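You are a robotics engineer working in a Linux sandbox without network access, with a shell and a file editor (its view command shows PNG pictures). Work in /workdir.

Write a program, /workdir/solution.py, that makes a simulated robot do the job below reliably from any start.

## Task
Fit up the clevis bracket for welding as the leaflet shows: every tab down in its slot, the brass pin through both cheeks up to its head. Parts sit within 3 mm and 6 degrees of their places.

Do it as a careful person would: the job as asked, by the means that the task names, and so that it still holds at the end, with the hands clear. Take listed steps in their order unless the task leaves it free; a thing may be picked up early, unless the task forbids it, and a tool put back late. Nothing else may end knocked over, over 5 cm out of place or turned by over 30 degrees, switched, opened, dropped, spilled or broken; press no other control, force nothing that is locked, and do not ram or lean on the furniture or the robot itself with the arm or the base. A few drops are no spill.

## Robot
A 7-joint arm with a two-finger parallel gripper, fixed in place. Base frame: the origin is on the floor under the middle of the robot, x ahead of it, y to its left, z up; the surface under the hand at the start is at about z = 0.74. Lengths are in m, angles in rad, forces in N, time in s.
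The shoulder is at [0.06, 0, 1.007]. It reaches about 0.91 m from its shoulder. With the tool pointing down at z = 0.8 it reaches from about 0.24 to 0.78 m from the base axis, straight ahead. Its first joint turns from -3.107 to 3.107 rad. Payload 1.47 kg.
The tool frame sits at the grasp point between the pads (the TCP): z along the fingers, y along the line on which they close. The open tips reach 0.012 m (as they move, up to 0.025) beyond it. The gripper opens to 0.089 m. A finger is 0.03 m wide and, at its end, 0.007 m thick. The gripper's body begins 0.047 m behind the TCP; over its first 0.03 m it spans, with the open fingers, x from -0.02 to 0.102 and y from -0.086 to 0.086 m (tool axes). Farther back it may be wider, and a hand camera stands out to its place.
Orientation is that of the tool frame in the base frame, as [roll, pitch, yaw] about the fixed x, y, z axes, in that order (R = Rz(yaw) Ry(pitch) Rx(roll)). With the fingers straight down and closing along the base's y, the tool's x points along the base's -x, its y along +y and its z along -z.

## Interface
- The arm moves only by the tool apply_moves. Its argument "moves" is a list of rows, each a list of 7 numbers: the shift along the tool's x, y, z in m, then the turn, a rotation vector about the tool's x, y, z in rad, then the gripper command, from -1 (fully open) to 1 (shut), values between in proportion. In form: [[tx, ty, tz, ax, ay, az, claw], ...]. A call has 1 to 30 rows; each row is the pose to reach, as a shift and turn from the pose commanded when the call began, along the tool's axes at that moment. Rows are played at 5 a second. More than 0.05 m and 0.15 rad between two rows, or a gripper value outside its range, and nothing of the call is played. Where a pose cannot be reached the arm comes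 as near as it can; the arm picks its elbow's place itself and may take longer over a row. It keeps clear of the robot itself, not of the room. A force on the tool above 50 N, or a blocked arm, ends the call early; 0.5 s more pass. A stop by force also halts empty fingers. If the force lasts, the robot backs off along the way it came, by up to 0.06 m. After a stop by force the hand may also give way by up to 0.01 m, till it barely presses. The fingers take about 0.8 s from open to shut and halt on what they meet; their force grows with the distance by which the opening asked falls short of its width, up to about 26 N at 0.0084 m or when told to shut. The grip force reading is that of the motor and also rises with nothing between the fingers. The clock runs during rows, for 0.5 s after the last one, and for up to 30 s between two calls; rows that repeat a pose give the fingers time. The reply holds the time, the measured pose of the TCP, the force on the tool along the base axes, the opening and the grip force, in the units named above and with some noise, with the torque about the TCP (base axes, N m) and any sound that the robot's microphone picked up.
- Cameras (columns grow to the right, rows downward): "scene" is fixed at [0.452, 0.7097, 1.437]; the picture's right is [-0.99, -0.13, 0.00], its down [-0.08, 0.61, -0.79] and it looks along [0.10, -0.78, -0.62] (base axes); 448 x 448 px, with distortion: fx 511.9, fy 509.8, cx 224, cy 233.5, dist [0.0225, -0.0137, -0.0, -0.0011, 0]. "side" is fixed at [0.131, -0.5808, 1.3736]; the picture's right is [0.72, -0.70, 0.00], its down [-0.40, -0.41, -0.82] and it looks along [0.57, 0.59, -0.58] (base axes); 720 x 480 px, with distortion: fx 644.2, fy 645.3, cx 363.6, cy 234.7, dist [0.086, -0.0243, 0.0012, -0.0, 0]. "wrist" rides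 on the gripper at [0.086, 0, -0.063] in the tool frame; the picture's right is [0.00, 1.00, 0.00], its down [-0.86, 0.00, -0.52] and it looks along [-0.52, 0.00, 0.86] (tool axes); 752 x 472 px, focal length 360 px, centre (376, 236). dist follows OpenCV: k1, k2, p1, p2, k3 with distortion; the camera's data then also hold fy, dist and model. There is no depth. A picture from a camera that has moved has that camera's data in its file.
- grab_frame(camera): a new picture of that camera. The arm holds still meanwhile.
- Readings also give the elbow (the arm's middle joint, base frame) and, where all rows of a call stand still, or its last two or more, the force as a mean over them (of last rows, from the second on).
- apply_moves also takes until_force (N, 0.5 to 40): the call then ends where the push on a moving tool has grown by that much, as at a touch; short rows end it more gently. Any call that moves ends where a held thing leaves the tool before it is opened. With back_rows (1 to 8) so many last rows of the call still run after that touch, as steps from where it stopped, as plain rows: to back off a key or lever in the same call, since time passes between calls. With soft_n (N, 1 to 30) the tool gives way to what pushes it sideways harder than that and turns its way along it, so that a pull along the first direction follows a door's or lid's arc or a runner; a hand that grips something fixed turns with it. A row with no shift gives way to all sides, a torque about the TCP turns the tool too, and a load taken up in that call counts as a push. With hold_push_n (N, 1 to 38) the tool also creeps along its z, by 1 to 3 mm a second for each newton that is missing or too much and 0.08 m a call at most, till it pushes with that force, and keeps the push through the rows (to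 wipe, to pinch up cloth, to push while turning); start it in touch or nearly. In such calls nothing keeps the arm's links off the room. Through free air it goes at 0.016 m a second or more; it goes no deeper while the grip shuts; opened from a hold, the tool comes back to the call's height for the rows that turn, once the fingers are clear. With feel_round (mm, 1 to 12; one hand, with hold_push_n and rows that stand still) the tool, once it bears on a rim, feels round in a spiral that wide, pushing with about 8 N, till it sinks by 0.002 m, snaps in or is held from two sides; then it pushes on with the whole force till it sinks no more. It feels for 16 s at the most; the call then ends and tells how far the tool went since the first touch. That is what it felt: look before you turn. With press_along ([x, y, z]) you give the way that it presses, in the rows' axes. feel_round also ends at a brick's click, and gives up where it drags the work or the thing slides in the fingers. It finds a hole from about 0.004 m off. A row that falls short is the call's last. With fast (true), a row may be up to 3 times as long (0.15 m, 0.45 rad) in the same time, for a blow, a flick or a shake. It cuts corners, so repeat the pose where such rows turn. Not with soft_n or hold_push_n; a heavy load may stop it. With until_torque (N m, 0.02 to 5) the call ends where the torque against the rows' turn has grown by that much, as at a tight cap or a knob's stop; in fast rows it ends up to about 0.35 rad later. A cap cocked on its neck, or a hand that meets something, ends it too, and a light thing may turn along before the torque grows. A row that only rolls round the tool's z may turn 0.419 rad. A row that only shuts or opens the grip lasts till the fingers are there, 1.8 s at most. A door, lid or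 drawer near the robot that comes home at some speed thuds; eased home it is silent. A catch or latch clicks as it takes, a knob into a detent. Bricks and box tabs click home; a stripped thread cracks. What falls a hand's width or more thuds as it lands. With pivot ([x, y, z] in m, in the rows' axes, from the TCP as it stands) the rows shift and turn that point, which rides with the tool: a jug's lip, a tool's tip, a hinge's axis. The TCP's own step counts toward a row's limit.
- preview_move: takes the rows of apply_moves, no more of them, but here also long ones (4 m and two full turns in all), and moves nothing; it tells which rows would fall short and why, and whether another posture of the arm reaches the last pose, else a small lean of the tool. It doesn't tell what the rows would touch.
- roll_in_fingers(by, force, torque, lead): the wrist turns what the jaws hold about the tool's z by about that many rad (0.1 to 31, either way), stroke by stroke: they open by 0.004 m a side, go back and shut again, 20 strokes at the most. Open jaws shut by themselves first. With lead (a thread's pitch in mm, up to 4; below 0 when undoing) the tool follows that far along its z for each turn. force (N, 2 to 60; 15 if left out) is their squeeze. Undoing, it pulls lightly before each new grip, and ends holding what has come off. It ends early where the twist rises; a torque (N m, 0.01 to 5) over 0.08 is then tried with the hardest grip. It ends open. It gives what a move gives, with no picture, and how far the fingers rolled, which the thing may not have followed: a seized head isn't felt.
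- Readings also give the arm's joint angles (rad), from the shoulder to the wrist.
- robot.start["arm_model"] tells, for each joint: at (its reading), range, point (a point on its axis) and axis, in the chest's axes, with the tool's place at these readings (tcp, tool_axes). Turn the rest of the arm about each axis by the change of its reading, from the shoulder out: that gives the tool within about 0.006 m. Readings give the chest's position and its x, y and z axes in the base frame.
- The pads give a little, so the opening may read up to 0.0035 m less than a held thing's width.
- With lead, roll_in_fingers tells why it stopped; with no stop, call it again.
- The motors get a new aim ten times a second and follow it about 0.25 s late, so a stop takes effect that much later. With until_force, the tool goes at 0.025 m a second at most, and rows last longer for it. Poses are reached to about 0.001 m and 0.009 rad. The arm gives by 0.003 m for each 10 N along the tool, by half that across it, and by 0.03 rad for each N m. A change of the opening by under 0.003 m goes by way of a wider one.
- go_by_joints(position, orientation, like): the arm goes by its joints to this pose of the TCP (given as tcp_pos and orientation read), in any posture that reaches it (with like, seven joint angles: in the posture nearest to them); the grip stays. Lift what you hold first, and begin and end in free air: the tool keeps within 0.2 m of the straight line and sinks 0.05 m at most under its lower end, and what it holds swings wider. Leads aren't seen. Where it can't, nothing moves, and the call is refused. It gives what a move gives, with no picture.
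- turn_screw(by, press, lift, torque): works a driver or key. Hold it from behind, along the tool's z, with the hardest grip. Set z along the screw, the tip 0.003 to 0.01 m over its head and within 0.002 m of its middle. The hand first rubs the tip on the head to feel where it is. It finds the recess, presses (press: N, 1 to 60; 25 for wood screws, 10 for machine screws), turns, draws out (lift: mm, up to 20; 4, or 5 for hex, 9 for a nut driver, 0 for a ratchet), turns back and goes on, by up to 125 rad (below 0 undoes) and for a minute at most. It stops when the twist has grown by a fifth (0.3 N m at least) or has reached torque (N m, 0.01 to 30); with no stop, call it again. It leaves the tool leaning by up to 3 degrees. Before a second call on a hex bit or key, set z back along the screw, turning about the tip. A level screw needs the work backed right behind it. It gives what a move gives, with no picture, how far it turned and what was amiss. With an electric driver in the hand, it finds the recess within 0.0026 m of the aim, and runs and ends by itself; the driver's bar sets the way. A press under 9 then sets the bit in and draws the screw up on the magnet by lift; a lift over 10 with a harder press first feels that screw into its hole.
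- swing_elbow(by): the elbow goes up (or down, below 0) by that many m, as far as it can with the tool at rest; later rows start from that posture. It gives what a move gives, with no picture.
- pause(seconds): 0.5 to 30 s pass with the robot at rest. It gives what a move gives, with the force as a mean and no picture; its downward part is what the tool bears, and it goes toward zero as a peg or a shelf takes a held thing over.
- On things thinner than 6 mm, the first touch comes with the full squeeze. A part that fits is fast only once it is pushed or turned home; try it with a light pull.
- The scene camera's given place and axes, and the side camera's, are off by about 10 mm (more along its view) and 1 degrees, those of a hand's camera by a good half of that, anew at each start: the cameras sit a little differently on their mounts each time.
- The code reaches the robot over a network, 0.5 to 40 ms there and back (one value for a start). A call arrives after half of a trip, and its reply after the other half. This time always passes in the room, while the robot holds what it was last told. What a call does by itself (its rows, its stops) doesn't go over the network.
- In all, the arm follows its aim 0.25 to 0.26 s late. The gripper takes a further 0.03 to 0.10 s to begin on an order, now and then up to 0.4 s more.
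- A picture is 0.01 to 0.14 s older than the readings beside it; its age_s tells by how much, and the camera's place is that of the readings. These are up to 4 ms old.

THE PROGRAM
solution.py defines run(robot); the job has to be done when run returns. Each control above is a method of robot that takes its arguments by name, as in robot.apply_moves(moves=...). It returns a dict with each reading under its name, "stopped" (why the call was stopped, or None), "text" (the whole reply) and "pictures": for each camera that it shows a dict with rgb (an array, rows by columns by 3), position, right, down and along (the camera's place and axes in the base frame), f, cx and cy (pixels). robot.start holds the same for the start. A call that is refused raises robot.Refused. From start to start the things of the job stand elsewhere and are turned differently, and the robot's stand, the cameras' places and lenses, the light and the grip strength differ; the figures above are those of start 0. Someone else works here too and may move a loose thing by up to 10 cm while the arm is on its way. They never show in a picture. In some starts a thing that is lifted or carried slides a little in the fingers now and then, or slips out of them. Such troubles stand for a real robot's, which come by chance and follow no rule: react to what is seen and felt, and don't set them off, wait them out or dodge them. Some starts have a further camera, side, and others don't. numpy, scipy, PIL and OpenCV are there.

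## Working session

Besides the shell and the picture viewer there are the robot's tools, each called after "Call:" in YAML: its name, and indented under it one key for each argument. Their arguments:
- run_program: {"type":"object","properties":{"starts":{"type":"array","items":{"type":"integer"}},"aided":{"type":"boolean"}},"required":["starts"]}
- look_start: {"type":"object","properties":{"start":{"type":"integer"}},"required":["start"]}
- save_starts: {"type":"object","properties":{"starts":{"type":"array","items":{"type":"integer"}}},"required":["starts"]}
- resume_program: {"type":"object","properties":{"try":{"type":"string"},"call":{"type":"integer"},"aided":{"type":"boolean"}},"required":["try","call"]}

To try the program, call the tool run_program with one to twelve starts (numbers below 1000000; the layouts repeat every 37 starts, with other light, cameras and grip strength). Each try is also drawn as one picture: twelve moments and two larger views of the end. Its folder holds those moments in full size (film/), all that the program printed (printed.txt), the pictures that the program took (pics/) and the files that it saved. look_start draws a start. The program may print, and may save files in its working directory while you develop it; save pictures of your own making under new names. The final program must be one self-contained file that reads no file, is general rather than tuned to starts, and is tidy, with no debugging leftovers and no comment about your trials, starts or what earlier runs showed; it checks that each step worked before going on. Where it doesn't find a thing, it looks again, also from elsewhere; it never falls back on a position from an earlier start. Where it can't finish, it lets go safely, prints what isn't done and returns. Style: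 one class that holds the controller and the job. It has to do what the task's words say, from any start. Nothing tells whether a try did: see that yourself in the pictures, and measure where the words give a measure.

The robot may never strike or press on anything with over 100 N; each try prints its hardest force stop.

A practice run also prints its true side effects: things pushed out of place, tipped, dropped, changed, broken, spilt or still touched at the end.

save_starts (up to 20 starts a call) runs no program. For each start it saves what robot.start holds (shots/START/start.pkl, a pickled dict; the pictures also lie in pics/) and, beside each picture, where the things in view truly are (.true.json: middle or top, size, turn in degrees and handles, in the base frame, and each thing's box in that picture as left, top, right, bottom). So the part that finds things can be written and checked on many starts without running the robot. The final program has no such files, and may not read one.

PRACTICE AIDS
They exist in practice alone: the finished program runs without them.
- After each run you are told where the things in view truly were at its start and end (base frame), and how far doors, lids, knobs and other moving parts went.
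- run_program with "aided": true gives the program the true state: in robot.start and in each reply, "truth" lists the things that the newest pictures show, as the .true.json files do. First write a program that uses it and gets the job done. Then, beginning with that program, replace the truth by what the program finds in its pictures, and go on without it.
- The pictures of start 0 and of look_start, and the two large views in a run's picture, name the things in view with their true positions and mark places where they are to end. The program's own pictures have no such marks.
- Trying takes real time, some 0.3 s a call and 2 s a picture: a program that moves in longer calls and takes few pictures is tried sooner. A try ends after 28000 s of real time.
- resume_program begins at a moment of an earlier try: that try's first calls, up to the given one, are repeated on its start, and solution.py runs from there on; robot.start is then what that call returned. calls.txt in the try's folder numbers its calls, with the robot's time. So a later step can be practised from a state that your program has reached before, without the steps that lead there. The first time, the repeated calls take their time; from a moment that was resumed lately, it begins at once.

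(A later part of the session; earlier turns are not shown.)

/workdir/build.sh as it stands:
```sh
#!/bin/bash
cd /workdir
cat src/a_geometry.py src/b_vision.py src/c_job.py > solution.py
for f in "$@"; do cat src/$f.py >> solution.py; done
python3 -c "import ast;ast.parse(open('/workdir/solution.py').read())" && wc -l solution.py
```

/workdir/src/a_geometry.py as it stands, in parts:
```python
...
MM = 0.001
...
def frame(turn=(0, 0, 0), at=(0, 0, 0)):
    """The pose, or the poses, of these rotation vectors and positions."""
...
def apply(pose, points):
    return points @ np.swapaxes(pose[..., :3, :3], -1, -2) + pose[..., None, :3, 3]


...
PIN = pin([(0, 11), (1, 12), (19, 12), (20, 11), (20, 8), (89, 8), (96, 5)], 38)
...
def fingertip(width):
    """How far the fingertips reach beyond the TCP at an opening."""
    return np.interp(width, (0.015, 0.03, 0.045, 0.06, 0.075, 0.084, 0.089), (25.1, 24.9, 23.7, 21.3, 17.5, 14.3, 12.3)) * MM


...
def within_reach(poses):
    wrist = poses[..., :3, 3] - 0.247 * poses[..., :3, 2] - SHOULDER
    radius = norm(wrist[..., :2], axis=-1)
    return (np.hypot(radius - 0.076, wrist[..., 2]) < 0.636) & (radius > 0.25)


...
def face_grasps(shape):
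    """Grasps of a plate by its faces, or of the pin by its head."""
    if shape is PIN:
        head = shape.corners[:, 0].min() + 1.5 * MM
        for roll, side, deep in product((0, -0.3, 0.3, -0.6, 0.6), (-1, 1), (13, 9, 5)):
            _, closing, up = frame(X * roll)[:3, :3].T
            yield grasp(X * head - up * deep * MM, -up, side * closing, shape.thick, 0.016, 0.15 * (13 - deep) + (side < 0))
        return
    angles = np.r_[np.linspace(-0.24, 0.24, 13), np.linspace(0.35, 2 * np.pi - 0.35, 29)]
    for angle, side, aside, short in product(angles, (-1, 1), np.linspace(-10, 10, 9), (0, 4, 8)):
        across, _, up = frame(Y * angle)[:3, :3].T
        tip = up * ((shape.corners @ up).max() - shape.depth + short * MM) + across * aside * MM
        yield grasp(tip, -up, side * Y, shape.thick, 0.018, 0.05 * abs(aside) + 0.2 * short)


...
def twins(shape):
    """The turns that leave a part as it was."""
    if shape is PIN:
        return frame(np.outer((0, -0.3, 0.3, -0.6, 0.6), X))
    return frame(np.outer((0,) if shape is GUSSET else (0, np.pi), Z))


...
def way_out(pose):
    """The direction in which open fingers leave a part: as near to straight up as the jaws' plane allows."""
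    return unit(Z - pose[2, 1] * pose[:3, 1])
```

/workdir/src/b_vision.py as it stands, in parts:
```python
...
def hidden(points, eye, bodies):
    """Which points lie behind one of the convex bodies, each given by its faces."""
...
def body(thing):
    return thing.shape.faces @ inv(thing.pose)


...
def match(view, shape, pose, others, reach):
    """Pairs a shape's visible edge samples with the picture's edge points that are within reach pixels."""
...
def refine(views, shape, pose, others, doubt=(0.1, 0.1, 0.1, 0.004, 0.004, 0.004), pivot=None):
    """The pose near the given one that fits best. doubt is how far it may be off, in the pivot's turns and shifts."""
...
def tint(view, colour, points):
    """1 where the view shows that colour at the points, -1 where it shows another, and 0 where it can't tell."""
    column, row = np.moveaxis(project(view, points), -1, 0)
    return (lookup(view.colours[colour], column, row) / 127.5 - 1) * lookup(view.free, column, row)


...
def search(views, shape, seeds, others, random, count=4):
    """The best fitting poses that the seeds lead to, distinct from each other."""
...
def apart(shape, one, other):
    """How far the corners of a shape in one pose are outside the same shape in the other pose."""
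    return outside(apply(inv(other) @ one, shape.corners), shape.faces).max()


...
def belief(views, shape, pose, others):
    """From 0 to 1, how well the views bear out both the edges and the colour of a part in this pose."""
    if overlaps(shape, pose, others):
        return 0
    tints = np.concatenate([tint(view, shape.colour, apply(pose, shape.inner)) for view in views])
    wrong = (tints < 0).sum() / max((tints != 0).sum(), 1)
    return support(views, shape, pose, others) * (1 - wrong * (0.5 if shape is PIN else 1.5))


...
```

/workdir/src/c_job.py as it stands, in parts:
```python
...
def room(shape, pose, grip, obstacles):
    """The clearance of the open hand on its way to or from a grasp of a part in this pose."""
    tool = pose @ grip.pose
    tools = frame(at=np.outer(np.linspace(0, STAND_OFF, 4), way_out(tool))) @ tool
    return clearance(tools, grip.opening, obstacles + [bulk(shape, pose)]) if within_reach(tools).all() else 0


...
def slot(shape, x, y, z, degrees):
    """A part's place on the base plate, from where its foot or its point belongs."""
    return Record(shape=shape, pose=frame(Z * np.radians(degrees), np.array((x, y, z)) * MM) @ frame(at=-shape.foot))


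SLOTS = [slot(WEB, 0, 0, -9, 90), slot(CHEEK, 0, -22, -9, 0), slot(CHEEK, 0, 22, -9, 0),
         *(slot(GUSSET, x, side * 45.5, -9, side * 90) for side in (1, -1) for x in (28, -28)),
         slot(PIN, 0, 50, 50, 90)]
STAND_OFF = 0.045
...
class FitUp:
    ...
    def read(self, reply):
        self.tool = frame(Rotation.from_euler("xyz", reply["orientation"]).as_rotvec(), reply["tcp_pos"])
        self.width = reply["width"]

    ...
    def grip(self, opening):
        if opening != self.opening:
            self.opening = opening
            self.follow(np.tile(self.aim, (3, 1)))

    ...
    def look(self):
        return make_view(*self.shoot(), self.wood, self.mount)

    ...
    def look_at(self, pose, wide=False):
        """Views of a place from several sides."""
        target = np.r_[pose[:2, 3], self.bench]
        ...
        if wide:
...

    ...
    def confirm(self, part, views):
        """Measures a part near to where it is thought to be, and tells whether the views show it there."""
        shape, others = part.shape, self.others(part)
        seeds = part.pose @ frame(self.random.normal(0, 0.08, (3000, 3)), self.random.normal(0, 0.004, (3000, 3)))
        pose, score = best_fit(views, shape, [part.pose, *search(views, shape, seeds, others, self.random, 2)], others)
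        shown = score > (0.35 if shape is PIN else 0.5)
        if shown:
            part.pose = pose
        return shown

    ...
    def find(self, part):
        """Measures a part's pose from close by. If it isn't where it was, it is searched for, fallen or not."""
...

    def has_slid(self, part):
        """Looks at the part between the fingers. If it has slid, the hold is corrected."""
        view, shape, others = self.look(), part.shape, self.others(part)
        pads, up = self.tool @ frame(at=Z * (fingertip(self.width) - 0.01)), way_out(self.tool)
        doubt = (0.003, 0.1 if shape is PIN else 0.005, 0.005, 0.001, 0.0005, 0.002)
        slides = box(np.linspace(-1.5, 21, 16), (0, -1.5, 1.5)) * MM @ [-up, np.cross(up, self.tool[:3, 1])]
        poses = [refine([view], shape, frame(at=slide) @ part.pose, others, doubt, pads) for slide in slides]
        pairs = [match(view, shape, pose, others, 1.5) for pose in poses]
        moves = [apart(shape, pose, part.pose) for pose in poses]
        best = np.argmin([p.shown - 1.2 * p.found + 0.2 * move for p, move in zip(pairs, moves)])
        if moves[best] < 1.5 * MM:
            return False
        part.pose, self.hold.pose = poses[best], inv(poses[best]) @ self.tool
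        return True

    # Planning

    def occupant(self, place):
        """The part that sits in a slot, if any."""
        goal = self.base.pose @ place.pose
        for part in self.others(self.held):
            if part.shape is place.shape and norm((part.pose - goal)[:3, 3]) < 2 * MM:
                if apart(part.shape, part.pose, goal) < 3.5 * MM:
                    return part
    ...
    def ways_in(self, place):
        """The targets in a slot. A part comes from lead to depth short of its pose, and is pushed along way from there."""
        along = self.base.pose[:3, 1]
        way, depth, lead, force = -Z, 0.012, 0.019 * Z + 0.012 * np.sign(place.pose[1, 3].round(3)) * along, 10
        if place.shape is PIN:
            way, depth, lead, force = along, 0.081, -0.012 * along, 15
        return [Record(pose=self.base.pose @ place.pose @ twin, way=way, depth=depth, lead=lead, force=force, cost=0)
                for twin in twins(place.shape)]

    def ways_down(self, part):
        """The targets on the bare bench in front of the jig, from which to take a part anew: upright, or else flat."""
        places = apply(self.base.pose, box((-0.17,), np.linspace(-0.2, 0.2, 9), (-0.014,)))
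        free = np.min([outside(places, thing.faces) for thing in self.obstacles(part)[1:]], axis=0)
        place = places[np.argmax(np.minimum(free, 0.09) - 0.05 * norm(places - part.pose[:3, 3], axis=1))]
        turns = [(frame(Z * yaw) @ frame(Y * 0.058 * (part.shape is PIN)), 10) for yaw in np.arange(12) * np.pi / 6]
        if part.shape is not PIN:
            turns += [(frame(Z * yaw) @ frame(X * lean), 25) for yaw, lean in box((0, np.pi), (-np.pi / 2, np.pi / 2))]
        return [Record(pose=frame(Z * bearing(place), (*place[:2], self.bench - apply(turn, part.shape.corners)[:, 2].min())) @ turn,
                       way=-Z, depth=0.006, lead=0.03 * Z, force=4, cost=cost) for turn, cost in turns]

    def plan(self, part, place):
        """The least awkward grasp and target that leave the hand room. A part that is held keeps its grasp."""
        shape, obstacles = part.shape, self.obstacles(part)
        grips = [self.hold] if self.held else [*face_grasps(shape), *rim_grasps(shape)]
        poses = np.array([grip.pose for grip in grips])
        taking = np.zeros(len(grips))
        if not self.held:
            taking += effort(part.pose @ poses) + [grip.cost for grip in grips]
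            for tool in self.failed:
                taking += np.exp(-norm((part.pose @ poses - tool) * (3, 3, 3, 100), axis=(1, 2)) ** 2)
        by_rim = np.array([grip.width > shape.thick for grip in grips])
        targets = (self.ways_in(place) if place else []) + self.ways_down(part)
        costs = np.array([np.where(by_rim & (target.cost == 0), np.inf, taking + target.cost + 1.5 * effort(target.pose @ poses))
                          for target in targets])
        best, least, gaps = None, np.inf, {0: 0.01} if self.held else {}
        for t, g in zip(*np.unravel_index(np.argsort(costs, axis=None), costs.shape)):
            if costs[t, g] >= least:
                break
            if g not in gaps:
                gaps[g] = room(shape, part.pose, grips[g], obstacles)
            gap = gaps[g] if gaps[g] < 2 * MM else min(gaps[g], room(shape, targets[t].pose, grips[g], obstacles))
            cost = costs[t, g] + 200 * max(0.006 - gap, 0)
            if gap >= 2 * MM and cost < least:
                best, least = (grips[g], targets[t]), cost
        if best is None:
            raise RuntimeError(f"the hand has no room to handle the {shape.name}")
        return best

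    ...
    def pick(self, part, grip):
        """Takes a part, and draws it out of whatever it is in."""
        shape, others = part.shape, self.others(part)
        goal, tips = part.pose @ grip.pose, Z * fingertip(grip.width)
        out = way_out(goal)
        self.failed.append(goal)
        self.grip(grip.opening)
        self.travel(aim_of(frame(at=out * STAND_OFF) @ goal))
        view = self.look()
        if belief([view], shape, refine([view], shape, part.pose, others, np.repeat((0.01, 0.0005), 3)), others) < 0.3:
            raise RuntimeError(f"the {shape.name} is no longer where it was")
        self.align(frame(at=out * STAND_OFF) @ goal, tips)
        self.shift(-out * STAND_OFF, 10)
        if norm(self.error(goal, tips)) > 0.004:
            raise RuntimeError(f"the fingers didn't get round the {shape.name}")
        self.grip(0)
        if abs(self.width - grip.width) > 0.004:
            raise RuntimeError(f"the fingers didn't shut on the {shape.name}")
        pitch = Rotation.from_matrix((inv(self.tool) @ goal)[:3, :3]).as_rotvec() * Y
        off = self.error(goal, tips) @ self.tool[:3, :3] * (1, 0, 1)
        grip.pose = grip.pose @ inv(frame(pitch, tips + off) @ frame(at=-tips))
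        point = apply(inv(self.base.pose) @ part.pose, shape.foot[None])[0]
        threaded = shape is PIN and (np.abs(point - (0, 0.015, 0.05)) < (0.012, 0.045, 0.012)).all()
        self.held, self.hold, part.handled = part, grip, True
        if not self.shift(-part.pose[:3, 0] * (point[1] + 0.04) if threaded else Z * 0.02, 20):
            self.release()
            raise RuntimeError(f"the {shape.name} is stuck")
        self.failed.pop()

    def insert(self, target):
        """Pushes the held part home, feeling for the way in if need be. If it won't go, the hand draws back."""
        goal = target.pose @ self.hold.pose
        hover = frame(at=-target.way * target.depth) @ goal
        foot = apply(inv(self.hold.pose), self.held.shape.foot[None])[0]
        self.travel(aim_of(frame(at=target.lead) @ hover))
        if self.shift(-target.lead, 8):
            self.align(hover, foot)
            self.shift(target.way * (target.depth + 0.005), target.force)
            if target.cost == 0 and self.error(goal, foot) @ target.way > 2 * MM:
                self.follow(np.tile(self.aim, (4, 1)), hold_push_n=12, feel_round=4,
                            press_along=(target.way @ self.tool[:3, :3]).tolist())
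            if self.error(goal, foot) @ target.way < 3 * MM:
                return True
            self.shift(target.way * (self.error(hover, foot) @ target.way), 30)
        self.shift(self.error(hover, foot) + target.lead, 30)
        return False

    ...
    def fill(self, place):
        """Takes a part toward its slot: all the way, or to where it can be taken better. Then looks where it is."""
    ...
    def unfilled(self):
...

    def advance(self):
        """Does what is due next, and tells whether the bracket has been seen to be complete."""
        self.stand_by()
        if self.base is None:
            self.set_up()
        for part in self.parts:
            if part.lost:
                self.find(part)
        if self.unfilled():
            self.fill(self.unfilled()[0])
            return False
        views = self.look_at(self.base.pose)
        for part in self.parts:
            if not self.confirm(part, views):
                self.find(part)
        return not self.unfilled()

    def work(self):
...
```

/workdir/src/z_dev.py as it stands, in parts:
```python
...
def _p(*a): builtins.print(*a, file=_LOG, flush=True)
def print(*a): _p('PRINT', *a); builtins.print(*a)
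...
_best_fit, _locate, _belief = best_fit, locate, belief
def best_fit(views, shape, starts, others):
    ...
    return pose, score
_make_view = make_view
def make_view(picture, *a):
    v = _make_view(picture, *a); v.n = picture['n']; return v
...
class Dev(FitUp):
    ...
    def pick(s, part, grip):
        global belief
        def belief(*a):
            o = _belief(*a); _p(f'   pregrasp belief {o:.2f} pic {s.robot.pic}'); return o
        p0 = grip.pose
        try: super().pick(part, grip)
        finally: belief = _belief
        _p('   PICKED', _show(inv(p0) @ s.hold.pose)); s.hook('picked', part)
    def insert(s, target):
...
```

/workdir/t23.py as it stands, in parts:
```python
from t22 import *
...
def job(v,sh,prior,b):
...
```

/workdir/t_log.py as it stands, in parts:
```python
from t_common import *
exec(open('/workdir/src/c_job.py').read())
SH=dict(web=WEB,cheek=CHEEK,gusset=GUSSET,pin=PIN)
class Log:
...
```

```bash
cd /workdir && python3 - <<'EOF'
s=open('src/c_job.py').read()
a=s.index('    def has_slid(self, part):'); b=s.index('    # Planning')
s=s[:a]+'''    def has_slid(self, part):
        """Looks at the part between the fingers. If it has slid, the hold is corrected."""
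        view, shape, others = self.look(), part.shape, self.others(part)
        pads = self.tool @ frame(at=Z * (fingertip(self.width) - 0.01))
        doubt = (0.003, 0.1 if shape is PIN else 0.005, 0.005, 0.001, 0.0005, 0.002)
        slides = frame(at=np.outer(np.linspace(1.5, -21, 16) * MM, way_out(self.tool)))
        poses = [refine([view], shape, pose, others, doubt, pads) for pose in slides @ part.pose]
        pairs = [match(view, shape, pose, others, 2.5) for pose in poses]
        moves = [apart(shape, pose, part.pose) for pose in poses]
        best = np.argmin([p.shown - 1.2 * p.found + min(move, 3 * MM) for p, move in zip(pairs, moves)])
        if moves[best] < 1.5 * MM:
            return False
        part.pose, self.hold.pose = poses[best], inv(poses[best]) @ self.tool
        return True

'''+s[b:]
open('src/c_job.py','w').write(s)
EOF
python3 t23.py | tail -5; cat > t28.py <<'EOF'
from t_log import *
import re
for run,sets in (('015_start0',[(99,100,101),(69,70,71),(61,62,63),(37,38,39),(29,30,31)]),('015_start17',[(70,71,72),(37,38,39)])):
    L=Log(run)
    if run.endswith('17'):
        txt=open(f'runs/{run}/dbg.txt').read(); print(re.findall(r'fit (\w+) (\S+).*views (.*)',txt)[-16:])
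    for ns in sets:
        J=L.job(ns[-1]+1); V=[L.view(n) for n in ns]; out=[]
        for place in SLOTS:
            p=J.occupant(place)
            if p is None: continue
            pose,sc=best_fit(V,p.shape,[p.pose],J.others(p)); pr=[match(v,p.shape,pose,J.others(p),1.5) for v in V]
            out.append(f'{p.shape.name} {sc:.2f} ({sum(q.found for q in pr)*1000:.0f}/{sum(q.shown for q in pr)*1000:.0f}) {apart(p.shape,pose,p.pose)*1000:.1f}')
        print(run,ns,' | '.join(out))
EOF
python3 t28.py
```

```text
010_start50 45 tilt 90 0 -1.1   0.0  0.0 |1  0.6  -1.8 -0.0 |1 -0.1  -1.6 -0.4 |1  0.1  -1.6 -0.3 |1  0.3  -1.7 -0.2 |1  0.2  -1.5 -0.3 |1  0.5  -1.8  0.0 |1  0.4  -1.8 -0.0
010_start50 46 tilt 89 1 -0.0  -2.2 -0.6 |1 -0.0  -2.2 -0.6 |1 -0.1  -2.2 -0.6 |1 -0.6  -1.9 -1.0 |1 -0.0  -2.0 -0.6 |1  0.9  -2.3  0.4 |1  0.6  -2.6  0.1 |1 -0.2  -2.1 -0.7
015_start0 87          1  1.0  -2.8  0.4 |0  0.7  -0.2 -0.2 |1  0.9  -4.9  0.5 |1  0.2   5.3  0.8 |1  0.8  -4.4  0.6 |1 -0.6  12.3  0.8 |1 -0.4  10.2  0.9 |1 -1.0   9.4  1.6
015_start0 95          1  0.1  -1.7  0.5 |1  1.3  -2.7 -1.1 |1  1.2  -5.1 -0.7 |1 -0.2   2.2  1.5 |1  0.5  -0.4 -0.3 |1 -0.6  12.3 -0.2 |1  1.1   3.6 -0.8 |1  0.4   7.4 -0.4
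015_start17 77         1  0.3 -11.4 -0.3 |1  1.1  -4.0 -0.3 |1  0.5  -6.2  0.2 |1  1.3  -4.3 -0.5 |1  0.2  -8.8  0.2 |1  1.0   2.1 -0.3 |1  1.1  -0.1 -0.4 |1  1.0  -0.4 -0.2
015_start0 (99, 100, 101) web 0.24 (37/66) 0.9 | cheek 0.60 (361/460) 0.4 | cheek 0.61 (538/638) 0.6 | gusset 0.66 (88/122) 0.5 | gusset 0.84 (163/194) 0.4 | gusset 0.76 (90/118) 0.5 | gusset 0.63 (78/123) 1.2 | pin 0.65 (324/400) 0.8
015_start0 (69, 70, 71) web 0.72 (109/150) 0.8 | cheek 0.68 (465/684) 0.3 | cheek 0.78 (571/736) 0.3 | gusset 0.83 (80/96) 0.5 | gusset 0.75 (116/155) 0.5 | gusset 0.74 (131/177) 0.6 | gusset 0.80 (225/283) 0.1
015_start0 (61, 62, 63) web 0.78 (103/132) 0.9 | cheek 0.73 (538/738) 0.5 | cheek 0.81 (581/720) 0.3 | gusset 0.71 (59/62) 1.8 | gusset 0.79 (104/132) 0.9 | gusset 0.80 (221/275) 0.0
015_start0 (37, 38, 39) web 0.60 (78/130) 0.9 | cheek 0.81 (394/484) 0.7 | cheek 0.76 (567/750) 0.0
015_start0 (29, 30, 31) web 0.79 (160/203) 0.4 | cheek 0.66 (504/759) 0.2
[('gusset', '0.89', '[48, 49, 50]'), ('gusset', '0.82', '[53, 54, 55]'), ('gusset', '0.93', '[56, 57, 58]'), ('gusset', '0.72', '[61, 62, 63]'), ('gusset', '0.90', '[64, 65, 66]'), ('gusset', '0.84', '[70, 71, 72]'), ('pin', '0.72', '[73, 74, 75]'), ('pin', '0.81', '[78, 79, 80, 81]'), ('pin', '0.83', '[82, 83, 84]'), ('pin', '0.82', '[85, 86, 87]'), ('pin', '0.57', '[90, 91, 92]'), ('web', '0.24', '[93, 94, 95]'), ('web', '0.17', '[96, 97, 98]'), ('web', '0.00', '[99, 100, 101, 102]'), ('web', '0.00', '[111, 112, 113, 114]'), ('web', '0.00', '[123, 124, 125, 126]')]
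015_start17 (70, 71, 72) web 0.76 (102/134) 0.8 | cheek 0.83 (594/714) 0.3 | cheek 0.87 (655/754) 0.8 | gusset 0.87 (100/115) 0.8 | gusset 0.90 (148/165) 0.7 | gusset 0.68 (134/195) 1.8 | gusset 0.82 (238/290) 0.4
015_start17 (37, 38, 39) web 0.81 (103/127) 0.9 | cheek 0.85 (439/518) 0.4 | cheek 0.88 (674/766) 0.0
```

```bash
cd /workdir && python3 - <<'EOF'
def sub(path,*pairs):
    s=open(path).read()
    for a,b in pairs:
        assert s.count(a)==1,(a,s.count(a)); s=s.replace(a,b)
    open(path,'w').write(s)
sub('src/a_geometry.py',
("""    \"\"\"Grasps of a plate by its faces, or of the pin by its head.\"\"\"""","""    \"\"\"Grasps of a plate by its faces, or of the pin by its head, best with its shaft under the camera.\"\"\""""),
("0.15 * (13 - deep) + (side < 0))","0.15 * (13 - deep) + 3 * (side > 0))"))
sub('src/b_vision.py',
("""    tints = np.concatenate([tint(view, shape.colour, apply(pose, shape.inner)) for view in views])
""","""    inner, bodies = apply(pose, shape.inner), [body(other) for other in others if other.shape.colour != shape.colour]
    tints = np.concatenate([tint(view, shape.colour, inner) * ~hidden(inner, view.camera[:3, 3], bodies) for view in views])
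"""),
("""def make_view(""","""def presence(views, part, others):
    \"\"\"How well the views bear out that a part is still right where it was.\"\"\"
    return belief(views, part.shape, refine(views, part.shape, part.pose, others, np.repeat((0.01, 0.0005), 3)), others)


def make_view("""))
sub('src/c_job.py',
("""        view = self.look()
        if belief([view], shape, refine([view], shape, part.pose, others, np.repeat((0.01, 0.0005), 3)), others) < 0.3:
""","""        if presence([self.look()], part, self.others(part)) < 0.3:
"""),
("""        shape, others = part.shape, self.others(part)
        goal, tips = part.pose @ grip.pose, Z * fingertip(grip.width)
""","""        shape, goal, tips = part.shape, part.pose @ grip.pose, Z * fingertip(grip.width)
"""),
("""        way, depth, lead, force = -Z, 0.012, 0.019 * Z + 0.012 * np.sign(place.pose[1, 3].round(3)) * along, 10
        if place.shape is PIN:
            way, depth, lead, force = along, 0.081, -0.012 * along, 15
        return [Record(pose=self.base.pose @ place.pose @ twin, way=way, depth=depth, lead=lead, force=force, cost=0)
                for twin in twins(place.shape)]
""","""        outward = np.sign(place.pose[1, 3].round(3)) * along
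        push = dict(way=-Z, depth=0.012, beyond=0.005, lead=0.019 * Z + 0.012 * outward, force=10)
        if place.shape is PIN:
            push = dict(way=along, depth=0.081, beyond=0.0015, lead=0.012 * outward, force=15)
        return [Record(pose=self.base.pose @ place.pose @ twin, cost=0, **push) for twin in twins(place.shape)]
"""),
("way=-Z, depth=0.006, lead=0.03 * Z, force=4, cost=cost)","way=-Z, depth=0.006, beyond=0.005, lead=0.03 * Z, force=4, cost=cost)"),
("(target.depth + 0.005)","(target.depth + target.beyond)"),
("""            gap = gaps[g] if gaps[g] < 2 * MM else min(gaps[g], room(shape, targets[t].pose, grips[g], obstacles))
            cost = costs[t, g] + 200 * max(0.006 - gap, 0)
            if gap >= 2 * MM and cost < least:
""","""            gap = gaps[g] if gaps[g] < margin else min(gaps[g], room(shape, targets[t].pose, grips[g], obstacles))
            cost = costs[t, g] + 200 * max(0.006 - gap, 0) + 1e4 * max(-gap, 0)
            if gap >= margin and cost < least:
"""),
("""        best, least, gaps = None, np.inf, {0: 0.01} if self.held else {}
""","""        best, least = None, np.inf
        gaps, margin = ({0: 0.01}, -3 * MM) if self.held else ({}, 2 * MM)
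"""),
("if within_reach(tools).all() else 0","if within_reach(tools).all() else -1"),
("slot(PIN, 0, 50, 50, 90)","slot(PIN, 0, 50, 49.5, 90)"),
("""        if self.unfilled():
            self.fill(self.unfilled()[0])
            return False
        views = self.look_at(self.base.pose)
        for part in self.parts:
            if not self.confirm(part, views):
                self.find(part)
        return not self.unfilled()
""","""        if all(place.shape is PIN for place in self.unfilled()):
            self.inspect()
        due = self.unfilled()
        if due:
            self.fill(due[0])
        return not due
"""),
("""    def advance(self):
""","""    def inspect(self):
        \"\"\"Looks whether the parts still sit in their slots, but for the web once the pin hides it.\"\"\"
        views = self.look_at(self.base.pose)
        for part in map(self.occupant, SLOTS[1:] if self.occupant(SLOTS[-1]) else SLOTS[:-1]):
            if part and presence(views, part, self.others(part)) < 0.5:
                self.find(part)

    def advance(self):
"""))
sub('src/z_dev.py',
("""        global belief
        def belief(*a):
            o = _belief(*a); _p(f'   pregrasp belief {o:.2f} pic {s.robot.pic}'); return o
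        p0 = grip.pose
        try: super().pick(part, grip)
        finally: belief = _belief
""","""        p0 = grip.pose
        super().pick(part, grip)
"""),
("_make_view = make_view\n","""_presence = presence
def presence(views, part, others):
    o = _presence(views, part, others); _p(f'   presence {part.shape.name} {o:.2f} {[v.n for v in views]}'); return o
_make_view = make_view
"""))
EOF
./build.sh z_dev && python3 t28.py | cut -c1-260 | head -3 && python3 t8.py 0 17 | grep -A2 '^pin'
```

```text
1198 solution.py
015_start0 (99, 100, 101) web 0.49 (37/66) 0.9 | cheek 0.78 (361/460) 0.4 | cheek 0.84 (538/638) 0.6 | gusset 0.72 (88/122) 0.5 | gusset 0.84 (163/194) 0.4 | gusset 0.76 (90/118) 0.5 | gusset 0.63 (78/123) 1.2 | pin 0.81 (324/400) 0.8
015_start0 (69, 70, 71) web 0.72 (109/150) 0.8 | cheek 0.68 (465/684) 0.3 | cheek 0.78 (571/736) 0.3 | gusset 0.83 (80/96) 0.5 | gusset 0.75 (116/155) 0.5 | gusset 0.74 (131/177) 0.6 | gusset 0.80 (225/283) 0.1
015_start0 (61, 62, 63) web 0.78 (103/132) 0.9 | cheek 0.73 (538/738) 0.5 | cheek 0.81 (581/720) 0.3 | gusset 0.71 (59/62) 1.8 | gusset 0.79 (104/132) 0.9 | gusset 0.80 (221/275) 0.0
pin 0.02 pick [ 0.529 -0.257  0.777  4.711  0.003  0.   ] put [ 0.574 -0.044  0.819  4.709 -0.     0.   ] cost 0.0 0 room 4.0 3.4
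     rows 15 foot top 0.068 0.01
     rows 15 foot top 0.083 0.08
--
pin 0.02 pick [ 0.63  -0.158  0.778  4.707 -0.004 -0.   ] put [ 0.675  0.056  0.819  4.708 -0.     0.   ] cost 0.0 0 room 5.7 3.4
     rows 15 foot top 0.068 0.01
     rows 15 foot top 0.083 0.08
```

```bash
cd /workdir && cat > summ.py <<'EOF'
import sys,re,glob
for d in sorted(glob.glob('/workdir/runs/'+sys.argv[1]+'*')):
    try: t=open(d+'/dbg.txt').read()
    except: print(d,'no dbg'); continue
    out=[]
    for l in t.split('\n'):
        l=l.strip()
        if l.startswith('PLAN'):
            m=re.search(r'PLAN (\w).*width (\S+) cost \S+ (\d+) room',l)
            if m[3]!='0' or float(m[2])>.03: out.append(f'[stage {m[1]} w{m[2]} c{m[3]}]')
        elif l.startswith('SLID True'): out.append('SLID'+l[9:].replace('  ',' '))
        elif l.startswith('INSERT'): out.append('I' if 'True' in l else 'INSERT-FAIL'+l[17:])
        elif l.startswith('PRINT'): out.append('<'+l[6:]+'>')
        elif 'feel_round' in l: out.append('feel')
        elif l.startswith('FIND') and 'lost=True' in l: out.append(l)
        elif l.startswith('END'): out.append(l[:22])
        elif l.startswith(('Traceback','HOOK')): out.append(l)
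        elif 'heard' in l: out.append(l.split()[0]+' '+l[l.index('heard'):][:50])
    pr=[(float(b),a) for a,b in re.findall(r'presence (\w+) (\S+)',t)]; ft=[(float(b),a) for a,b in re.findall(r'fit (\w+) (\S+)',t)]
    print(d[14:],' '.join(out),'| min presence',sorted(pr)[:2],'min fit',sorted(ft)[:2],'pin rel',re.findall(r'found rel (\[.*?\])',t)[-1:])
EOF
python3 summ.py 015_start17
```

```text
015_start17 I I I I I feel I SLID pic 68 [-1.4 0.1 -0.2] [0. 0. 2.8] I SLID pic 77 [ -1.7  0. -11.1] [ 0.  0. 23.2] <Setback: the hand has no room to handle the pin.> FIND pin lost=True c300 I <Setback: the web wasn't found.> FIND web lost=True c393 <Setback: the web wasn't found.> FIND web lost=True c420 <Setback: the web wasn't found.> <aborted> END 820.3 cpu 87.14933 | min presence [] min fit [(0.0, 'web'), (0.0, 'web')] pin rel ['[ 0.2  0.1 14.2]']
```

Call:
run_program:
  starts: [1,39,2,4]
  aided: true

```text
start 1: the program ran to its end; ended at 853 s after 456 calls; force stops 0; side effects: none; picture: runs/016_start1/film.png
truly, at the start (base frame, m): cheek plate middle [0.625, 0.393, 0.785], turned -90.0 degrees; cheek plate middle [0.625, 0.335, 0.785], turned -90.0 degrees; web plate middle [0.625, 0.279, 0.763], turned -90.0 degrees; gusset middle [0.679, -0.069, 0.765], turned 0.0 degrees; gusset middle [0.679, -0.123, 0.765], turned 0.0 degrees; gusset middle [0.679, -0.177, 0.765], turned 0.0 degrees; gusset middle [0.679, -0.231, 0.765], turned 0.0 degrees; alignment pin middle [0.58, -0.112, 0.766], turned -91.0 degrees; slotted base plate middle [0.625, 0.1, 0.753], turned -90.0 degrees
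truly, at the end (base frame, m): cheek plate middle [0.624, 0.121, 0.791], turned -90.0 degrees; cheek plate middle [0.624, 0.078, 0.791], turned -90.0 degrees; web plate middle [0.624, 0.1, 0.769], turned -90.0 degrees; gusset middle [0.652, 0.144, 0.771], turned 90.0 degrees; gusset middle [0.597, 0.144, 0.771], turned 90.0 degrees; gusset middle [0.653, 0.055, 0.771], turned -90.0 degrees; gusset middle [0.597, 0.055, 0.771], turned -90.0 degrees; alignment pin middle [0.624, 0.101, 0.807], turned 180.0 degrees; slotted base plate middle [0.625, 0.099, 0.753], turned -90.0 degrees
Setback: the gusset slipped out of the fingers.
The bracket is fitted up.

start 39: the program ran to its end; ended at 607 s after 322 calls; force stops 0; side effects: none; picture: runs/016_start39/film.png
truly, at the start (base frame, m): cheek plate middle [0.625, 0.343, 0.785], turned -90.0 degrees; cheek plate middle [0.625, 0.285, 0.785], turned -90.0 degrees; web plate middle [0.625, 0.229, 0.763], turned -90.0 degrees; gusset middle [0.679, -0.119, 0.765], turned 0.0 degrees; gusset middle [0.679, -0.173, 0.765], turned 0.0 degrees; gusset middle [0.679, -0.227, 0.765], turned 0.0 degrees; gusset middle [0.679, -0.281, 0.765], turned 0.0 degrees; alignment pin middle [0.58, -0.162, 0.766], turned -91.0 degrees; slotted base plate middle [0.625, 0.05, 0.753], turned -90.0 degrees
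truly, at the end (base frame, m): cheek plate middle [0.625, 0.072, 0.791], turned -90.0 degrees; cheek plate middle [0.625, 0.028, 0.791], turned -90.0 degrees; web plate middle [0.625, 0.05, 0.769], turned -90.0 degrees; gusset middle [0.653, 0.094, 0.771], turned 90.0 degrees; gusset middle [0.597, 0.094, 0.771], turned 90.0 degrees; gusset middle [0.653, 0.005, 0.771], turned -90.0 degrees; gusset middle [0.597, 0.005, 0.771], turned -90.0 degrees; alignment pin middle [0.625, 0.052, 0.807], turned -178.0 degrees; slotted base plate middle [0.625, 0.05, 0.753], turned -90.0 degrees; leaflet middle [0.884, 0.003, 0.873], turned -92.0 degrees
The bracket is fitted up.

start 2: the program ran to its end; ended at 682 s after 359 calls; force stops 0; side effects: none; picture: runs/016_start2/film.png
truly, at the start (base frame, m): cheek plate middle [0.625, 0.343, 0.785], turned -90.0 degrees; cheek plate middle [0.625, 0.285, 0.785], turned -90.0 degrees; web plate middle [0.625, 0.229, 0.763], turned -90.0 degrees; gusset middle [0.679, -0.119, 0.765], turned 0.0 degrees; gusset middle [0.679, -0.173, 0.765], turned 0.0 degrees; gusset middle [0.679, -0.227, 0.765], turned 0.0 degrees; gusset middle [0.679, -0.281, 0.765], turned 0.0 degrees; alignment pin middle [0.58, -0.162, 0.766], turned -91.0 degrees; slotted base plate middle [0.625, 0.05, 0.753], turned -90.0 degrees
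truly, at the end (base frame, m): cheek plate middle [0.625, 0.072, 0.791], turned -90.0 degrees; cheek plate middle [0.625, 0.028, 0.791], turned -90.0 degrees; web plate middle [0.625, 0.05, 0.769], turned -90.0 degrees; gusset middle [0.653, 0.094, 0.771], turned 90.0 degrees; gusset middle [0.597, 0.094, 0.771], turned 90.0 degrees; gusset middle [0.653, 0.005, 0.771], turned -90.0 degrees; gusset middle [0.49, 0.172, 0.761], turned -45.0 degrees; alignment pin middle [0.58, -0.162, 0.766], turned -91.0 degrees; slotted base plate middle [0.625, 0.05, 0.753], turned -90.0 degrees; leaflet middle [0.884, 0.003, 0.873], turned -92.0 degrees
Setback: the gusset slipped out of the fingers.
Setback: the gusset slipped out of the fingers.
Setback: the gusset slipped out of the fingers.
Setback: the gusset slipped out of the fingers.
aborted

start 4: the program ran to its end; ended at 802 s after 432 calls; force stops 0; side effects: none; picture: runs/016_start4/film.png
truly, at the start (base frame, m): cheek plate middle [0.575, 0.293, 0.785], turned -90.0 degrees; cheek plate middle [0.575, 0.235, 0.785], turned -90.0 degrees; web plate middle [0.575, 0.179, 0.763], turned -90.0 degrees; gusset middle [0.629, -0.169, 0.765], turned 0.0 degrees; gusset middle [0.629, -0.223, 0.765], turned 0.0 degrees; gusset middle [0.629, -0.277, 0.765], turned 0.0 degrees; gusset middle [0.629, -0.331, 0.765], turned 0.0 degrees; alignment pin middle [0.53, -0.212, 0.766], turned -91.0 degrees; slotted base plate middle [0.575, 0.0, 0.753], turned -90.0 degrees; leaflet middle [0.852, 0.08, 0.873], turned -103.0 degrees
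truly, at the end (base frame, m): cheek plate middle [0.575, 0.022, 0.791], turned -90.0 degrees; cheek plate middle [0.575, -0.022, 0.791], turned -90.0 degrees; web plate middle [0.575, 0.0, 0.769], turned -90.0 degrees; gusset middle [0.603, 0.045, 0.771], turned 90.0 degrees; gusset middle [0.547, 0.044, 0.771], turned 90.0 degrees; gusset middle [0.603, -0.045, 0.771], turned -89.0 degrees; gusset middle [0.547, -0.045, 0.771], turned -90.0 degrees; alignment pin middle [0.575, 0.002, 0.807], turned -174.0 degrees; slotted base plate middle [0.575, 0.0, 0.753], turned -90.0 degrees; leaflet middle [0.852, 0.08, 0.873], turned -103.0 degrees
Setback: the gusset won't go where it should.
The bracket is fitted up.
```

```bash
cd /workdir && python3 summ.py 016; awk '/slipped/{n++} n==1' runs/016_start2/dbg.txt | cut -c1-210 | grep -v '^  c.* 0.08[0-9]* $' | head -40
```

```text
016_start1 I I SLID pic 36 [ 0.5  0.1 -14.2] [-0.1 0.1 -0. ] I feel I SLID pic 53 [ 0.3 0.3 -5.9] [ 0. 0. -0.] feel I feel I <Setback: the gusset slipped out of the fingers.> FIND gusset lost=True c282 [stage g w0.043 c25] [stage g w0.043 c25] I [stage g w0.036 c10] [stage g w0.036 c10] I I I <The bracket is fitted up.> END 853.2 cpu 77.13646 | min presence [(0.73, 'gusset'), (0.73, 'web')] min fit [(0.16, 'cheek'), (0.28, 'web')] pin rel ['[-0.4 -8.1 48.7]']
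016_start2 I I I <Setback: the gusset slipped out of the fingers.> FIND gusset lost=True c149 <Setback: the gusset slipped out of the fingers.> FIND gusset lost=True c186 I SLID pic 74 [ -0.5  0.3 -12.6] [0. 0. 0.] I I <Setback: the gusset slipped out of the fingers.> FIND gusset lost=True c325 <Setback: the gusset slipped out of the fingers.> <aborted> END 681.6 cpu 68.34572 | min presence [(0.85, 'web'), (0.89, 'gusset')] min fit [(0.13, 'cheek'), (0.29, 'web')] pin rel ['[  32.3 -282.6   14.1]']
016_start39 SLID pic 20 [ 0.6 -0. -12.2] [-0. -0. 0.] I SLID pic 29 [-0.4 -0.5 -4.5] [-0. 0. -0.] I I I I I I I <The bracket is fitted up.> END 607.0 cpu 59.21343 | min presence [(0.59, 'gusset'), (0.63, 'web')] min fit [(0.12, 'cheek'), (0.28, 'web')] pin rel ['[ 0.4 -8.1 48.8]']
016_start4 I I I I I feel I SLID pic 68 [-0.5 0.2 -6.8] [0. 0. 0.] feel INSERT-FAIL [ -5.5 -12.5  29.5] SLID pic 70 [-0.2 -0.1 1.8] [-0. -0. -0.] feel INSERT-FAIL [ -2.6 -12.7  31.3] INSERT-FAIL [ -1.1 -13.7  31.7] <Setback: the gusset won't go where it should.> [stage g w0.006 c10] INSERT-FAIL [ 1.5  0.4 36.4] [stage g w0.006 c10] INSERT-FAIL [ 0.6 -0.3 36.7] [stage g w0.006 c10] INSERT-FAIL [ 1.1  0.5 36.5] [stage g w0.006 c10] INSERT-FAIL [ 1.   0.4 36.2] [stage g w0.006 c10] INSERT-FAIL [ 0.6 -0.5 36.2] FIND gusset lost=True c335 I I <The bracket is fitted up.> END 801.8 cpu 69.49851 | min presence [(0.56, 'gusset'), (0.58, 'gusset')] min fit [(0.19, 'cheek'), (0.31, 'web')] pin rel ['[ 0.1 -7.6 48.9]']
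PRINT Setback: the gusset slipped out of the fingers.
  c146 t288 n3 [ 0.651 -0.115  0.84   3.266  0.002  0.   ] e[-0.3  0.  -0.1] w[ 0. -0.  0.] F[0.8, 0.3, -0.2] q[-0.3  0.2  1.  -0.4] 0.0099 
  c147 t290 n5 [ 0.651 -0.115  0.885  3.266  0.002  0.   ] e[-0.3 -0.6  0.1] w[ 0. -0.  0.] F[0.3, 0.1, 0.0] q[-0.3  0.2  1.1 -0.4] 0.0099 until_force=10 
  c148 t293 n11 [ 0.48  -0.115  1.009  3.266  0.     0.   ] e[0.4 0.8 0.1] w[-0. -2. -2.] F[-0.1, 0.1, -0.5] q[-0.3 -0.   1.2 -0.4] 0.0099 
FIND gusset lost=True c149
  c150 t298 n15 [ 0.628 -0.048  0.946  4.516  0.     0.   ] e[-0.6  0.1 -0.8] w[ 1.  4. -3.] F[-0.4, 0.4, 0.2] q[ 0.1 -0.   1.1 -1.4] 0.0099 
      fit gusset 0.91 [ 675.4 -120.1  762.3] [-0.4 -0.   0.3] from first 0.6mm views [44, 45, 46, 47]
      fit gusset 0.87 [ 675.3 -120.   762.4] [-0.3  0.1  0.4] from first 0.2mm views [48, 49, 50]
   found rel [  51.1 -169.3    5. ] [-0.3  0.1  0.4] cpu 3.8
      truth [0.679, -0.119, 0.765] 0.0 0 est-true [-0.6 -1.  -1.1]
FIND gusset lost=False c165
      fit gusset 0.87 [ 675.4 -119.9  762.4] [-0.4  0.   0.2] from first 0.2mm views [51, 52, 53]
   found rel [  51.2 -169.2    5. ] [-0.3  0.   0.2] cpu 1.1
      truth [0.679, -0.119, 0.765] 0.0 0 est-true [-0.6 -0.9 -1.1]
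PLAN gusset pick [ 0.683 -0.12   0.788  3.135 -0.004 -0.001] put [ 0.652  0.098  0.795  4.712 -0.     0.   ] width 0.006 cost 0.38 0 room 9.0 6.8 cpu 0.4
  c173 t338 n3 [ 0.653 -0.13   0.891  1.378  0.     0.   ] e[-0.6 -1.  -0. ] w[ 0.  0. -1.] F[0.0, -0.3, -0.2] q[-0.3  0.2  1.1  1.4] 0.0244 
  c174 t342 n19 [ 0.683 -0.12   0.833  3.135 -0.004 -0.001] e[-0.4 -0.  -0.1] w[-0.  3. -1.] F[0.3, 0.3, -0.7] q[ 0.  -0.   1.  -0.2] 0.0244 
   presence gusset 0.95 [54]
  c176 t343 n2 [ 0.683 -0.12   0.834  3.135 -0.004 -0.001] e[ 0.1 -0.6  0. ] w[-0.  1. -1.] F[0.6, 0.1, 0.1] q[ 0.  -0.   1.  -0.2] 0.0244 
  c177 t344 n2 [ 0.683 -0.119  0.833  3.135 -0.004 -0.001] e[-0.4 -0.2  0.2] w[-0.  1. -1.] F[0.1, 0.5, 0.0] q[ 0.  -0.   1.  -0.2] 0.0244 
  c178 t345 n2 [ 0.683 -0.12   0.833  3.135 -0.004 -0.001] e[-0.6 -0.1  0.4] w[-0.  1. -1.] F[-0.4, -0.7, -0.7] q[ 0.  -0.   1.  -0.2] 0.0244 
  c179 t347 n5 [ 0.683 -0.12   0.788  3.135 -0.004 -0.001] e[-0.4 -0.1  0. ] w[-1.  3. -1.] F[1.2, -0.9, 0.3] q[ 0.  -0.   0.9 -0.2] 0.0244 until_force=10 
  c180 t349 n3 [ 0.683 -0.12   0.788  3.135 -0.004 -0.001] e[-0.4 -0.  -0.1] w[ 1.  3. -1.] F[-0.5, -0.4, -0.5] q[ 0.  -0.   0.9 -0.2] 0.0061 
  c181 t350 n3 [ 0.683 -0.12   0.808  3.135 -0.004 -0.001] e[-0.2 -0.5 -0.2] w[-1.  3. -1.] F[1.4, -1.4, 0.3] q[ 0.  -0.   1.  -0.2] 0.0061 until_force=20 
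   PICKED [-0.1  0.   0.3] [-0.   0.  -0.2]
PLAN gusset pick [ 0.683 -0.12   0.808  3.135 -0.007  0.001] put [ 0.652  0.098  0.794  4.712 -0.003  0.   ] width 0.006 cost 0.38 0 room 9.0 6.7 cpu 0.0
  c182 t353 n34 [ 0.484  0.11   0.825  4.712 -0.003  0.   ] e[ 127.2 -219.9   15.5] w[    2.    -3. -1291.] F[1.5, -0.4, 1.5] q[ 0.1 -0.   0.9 -0.4] 0.0 in row 10: the held thing left the tool; the comma
```

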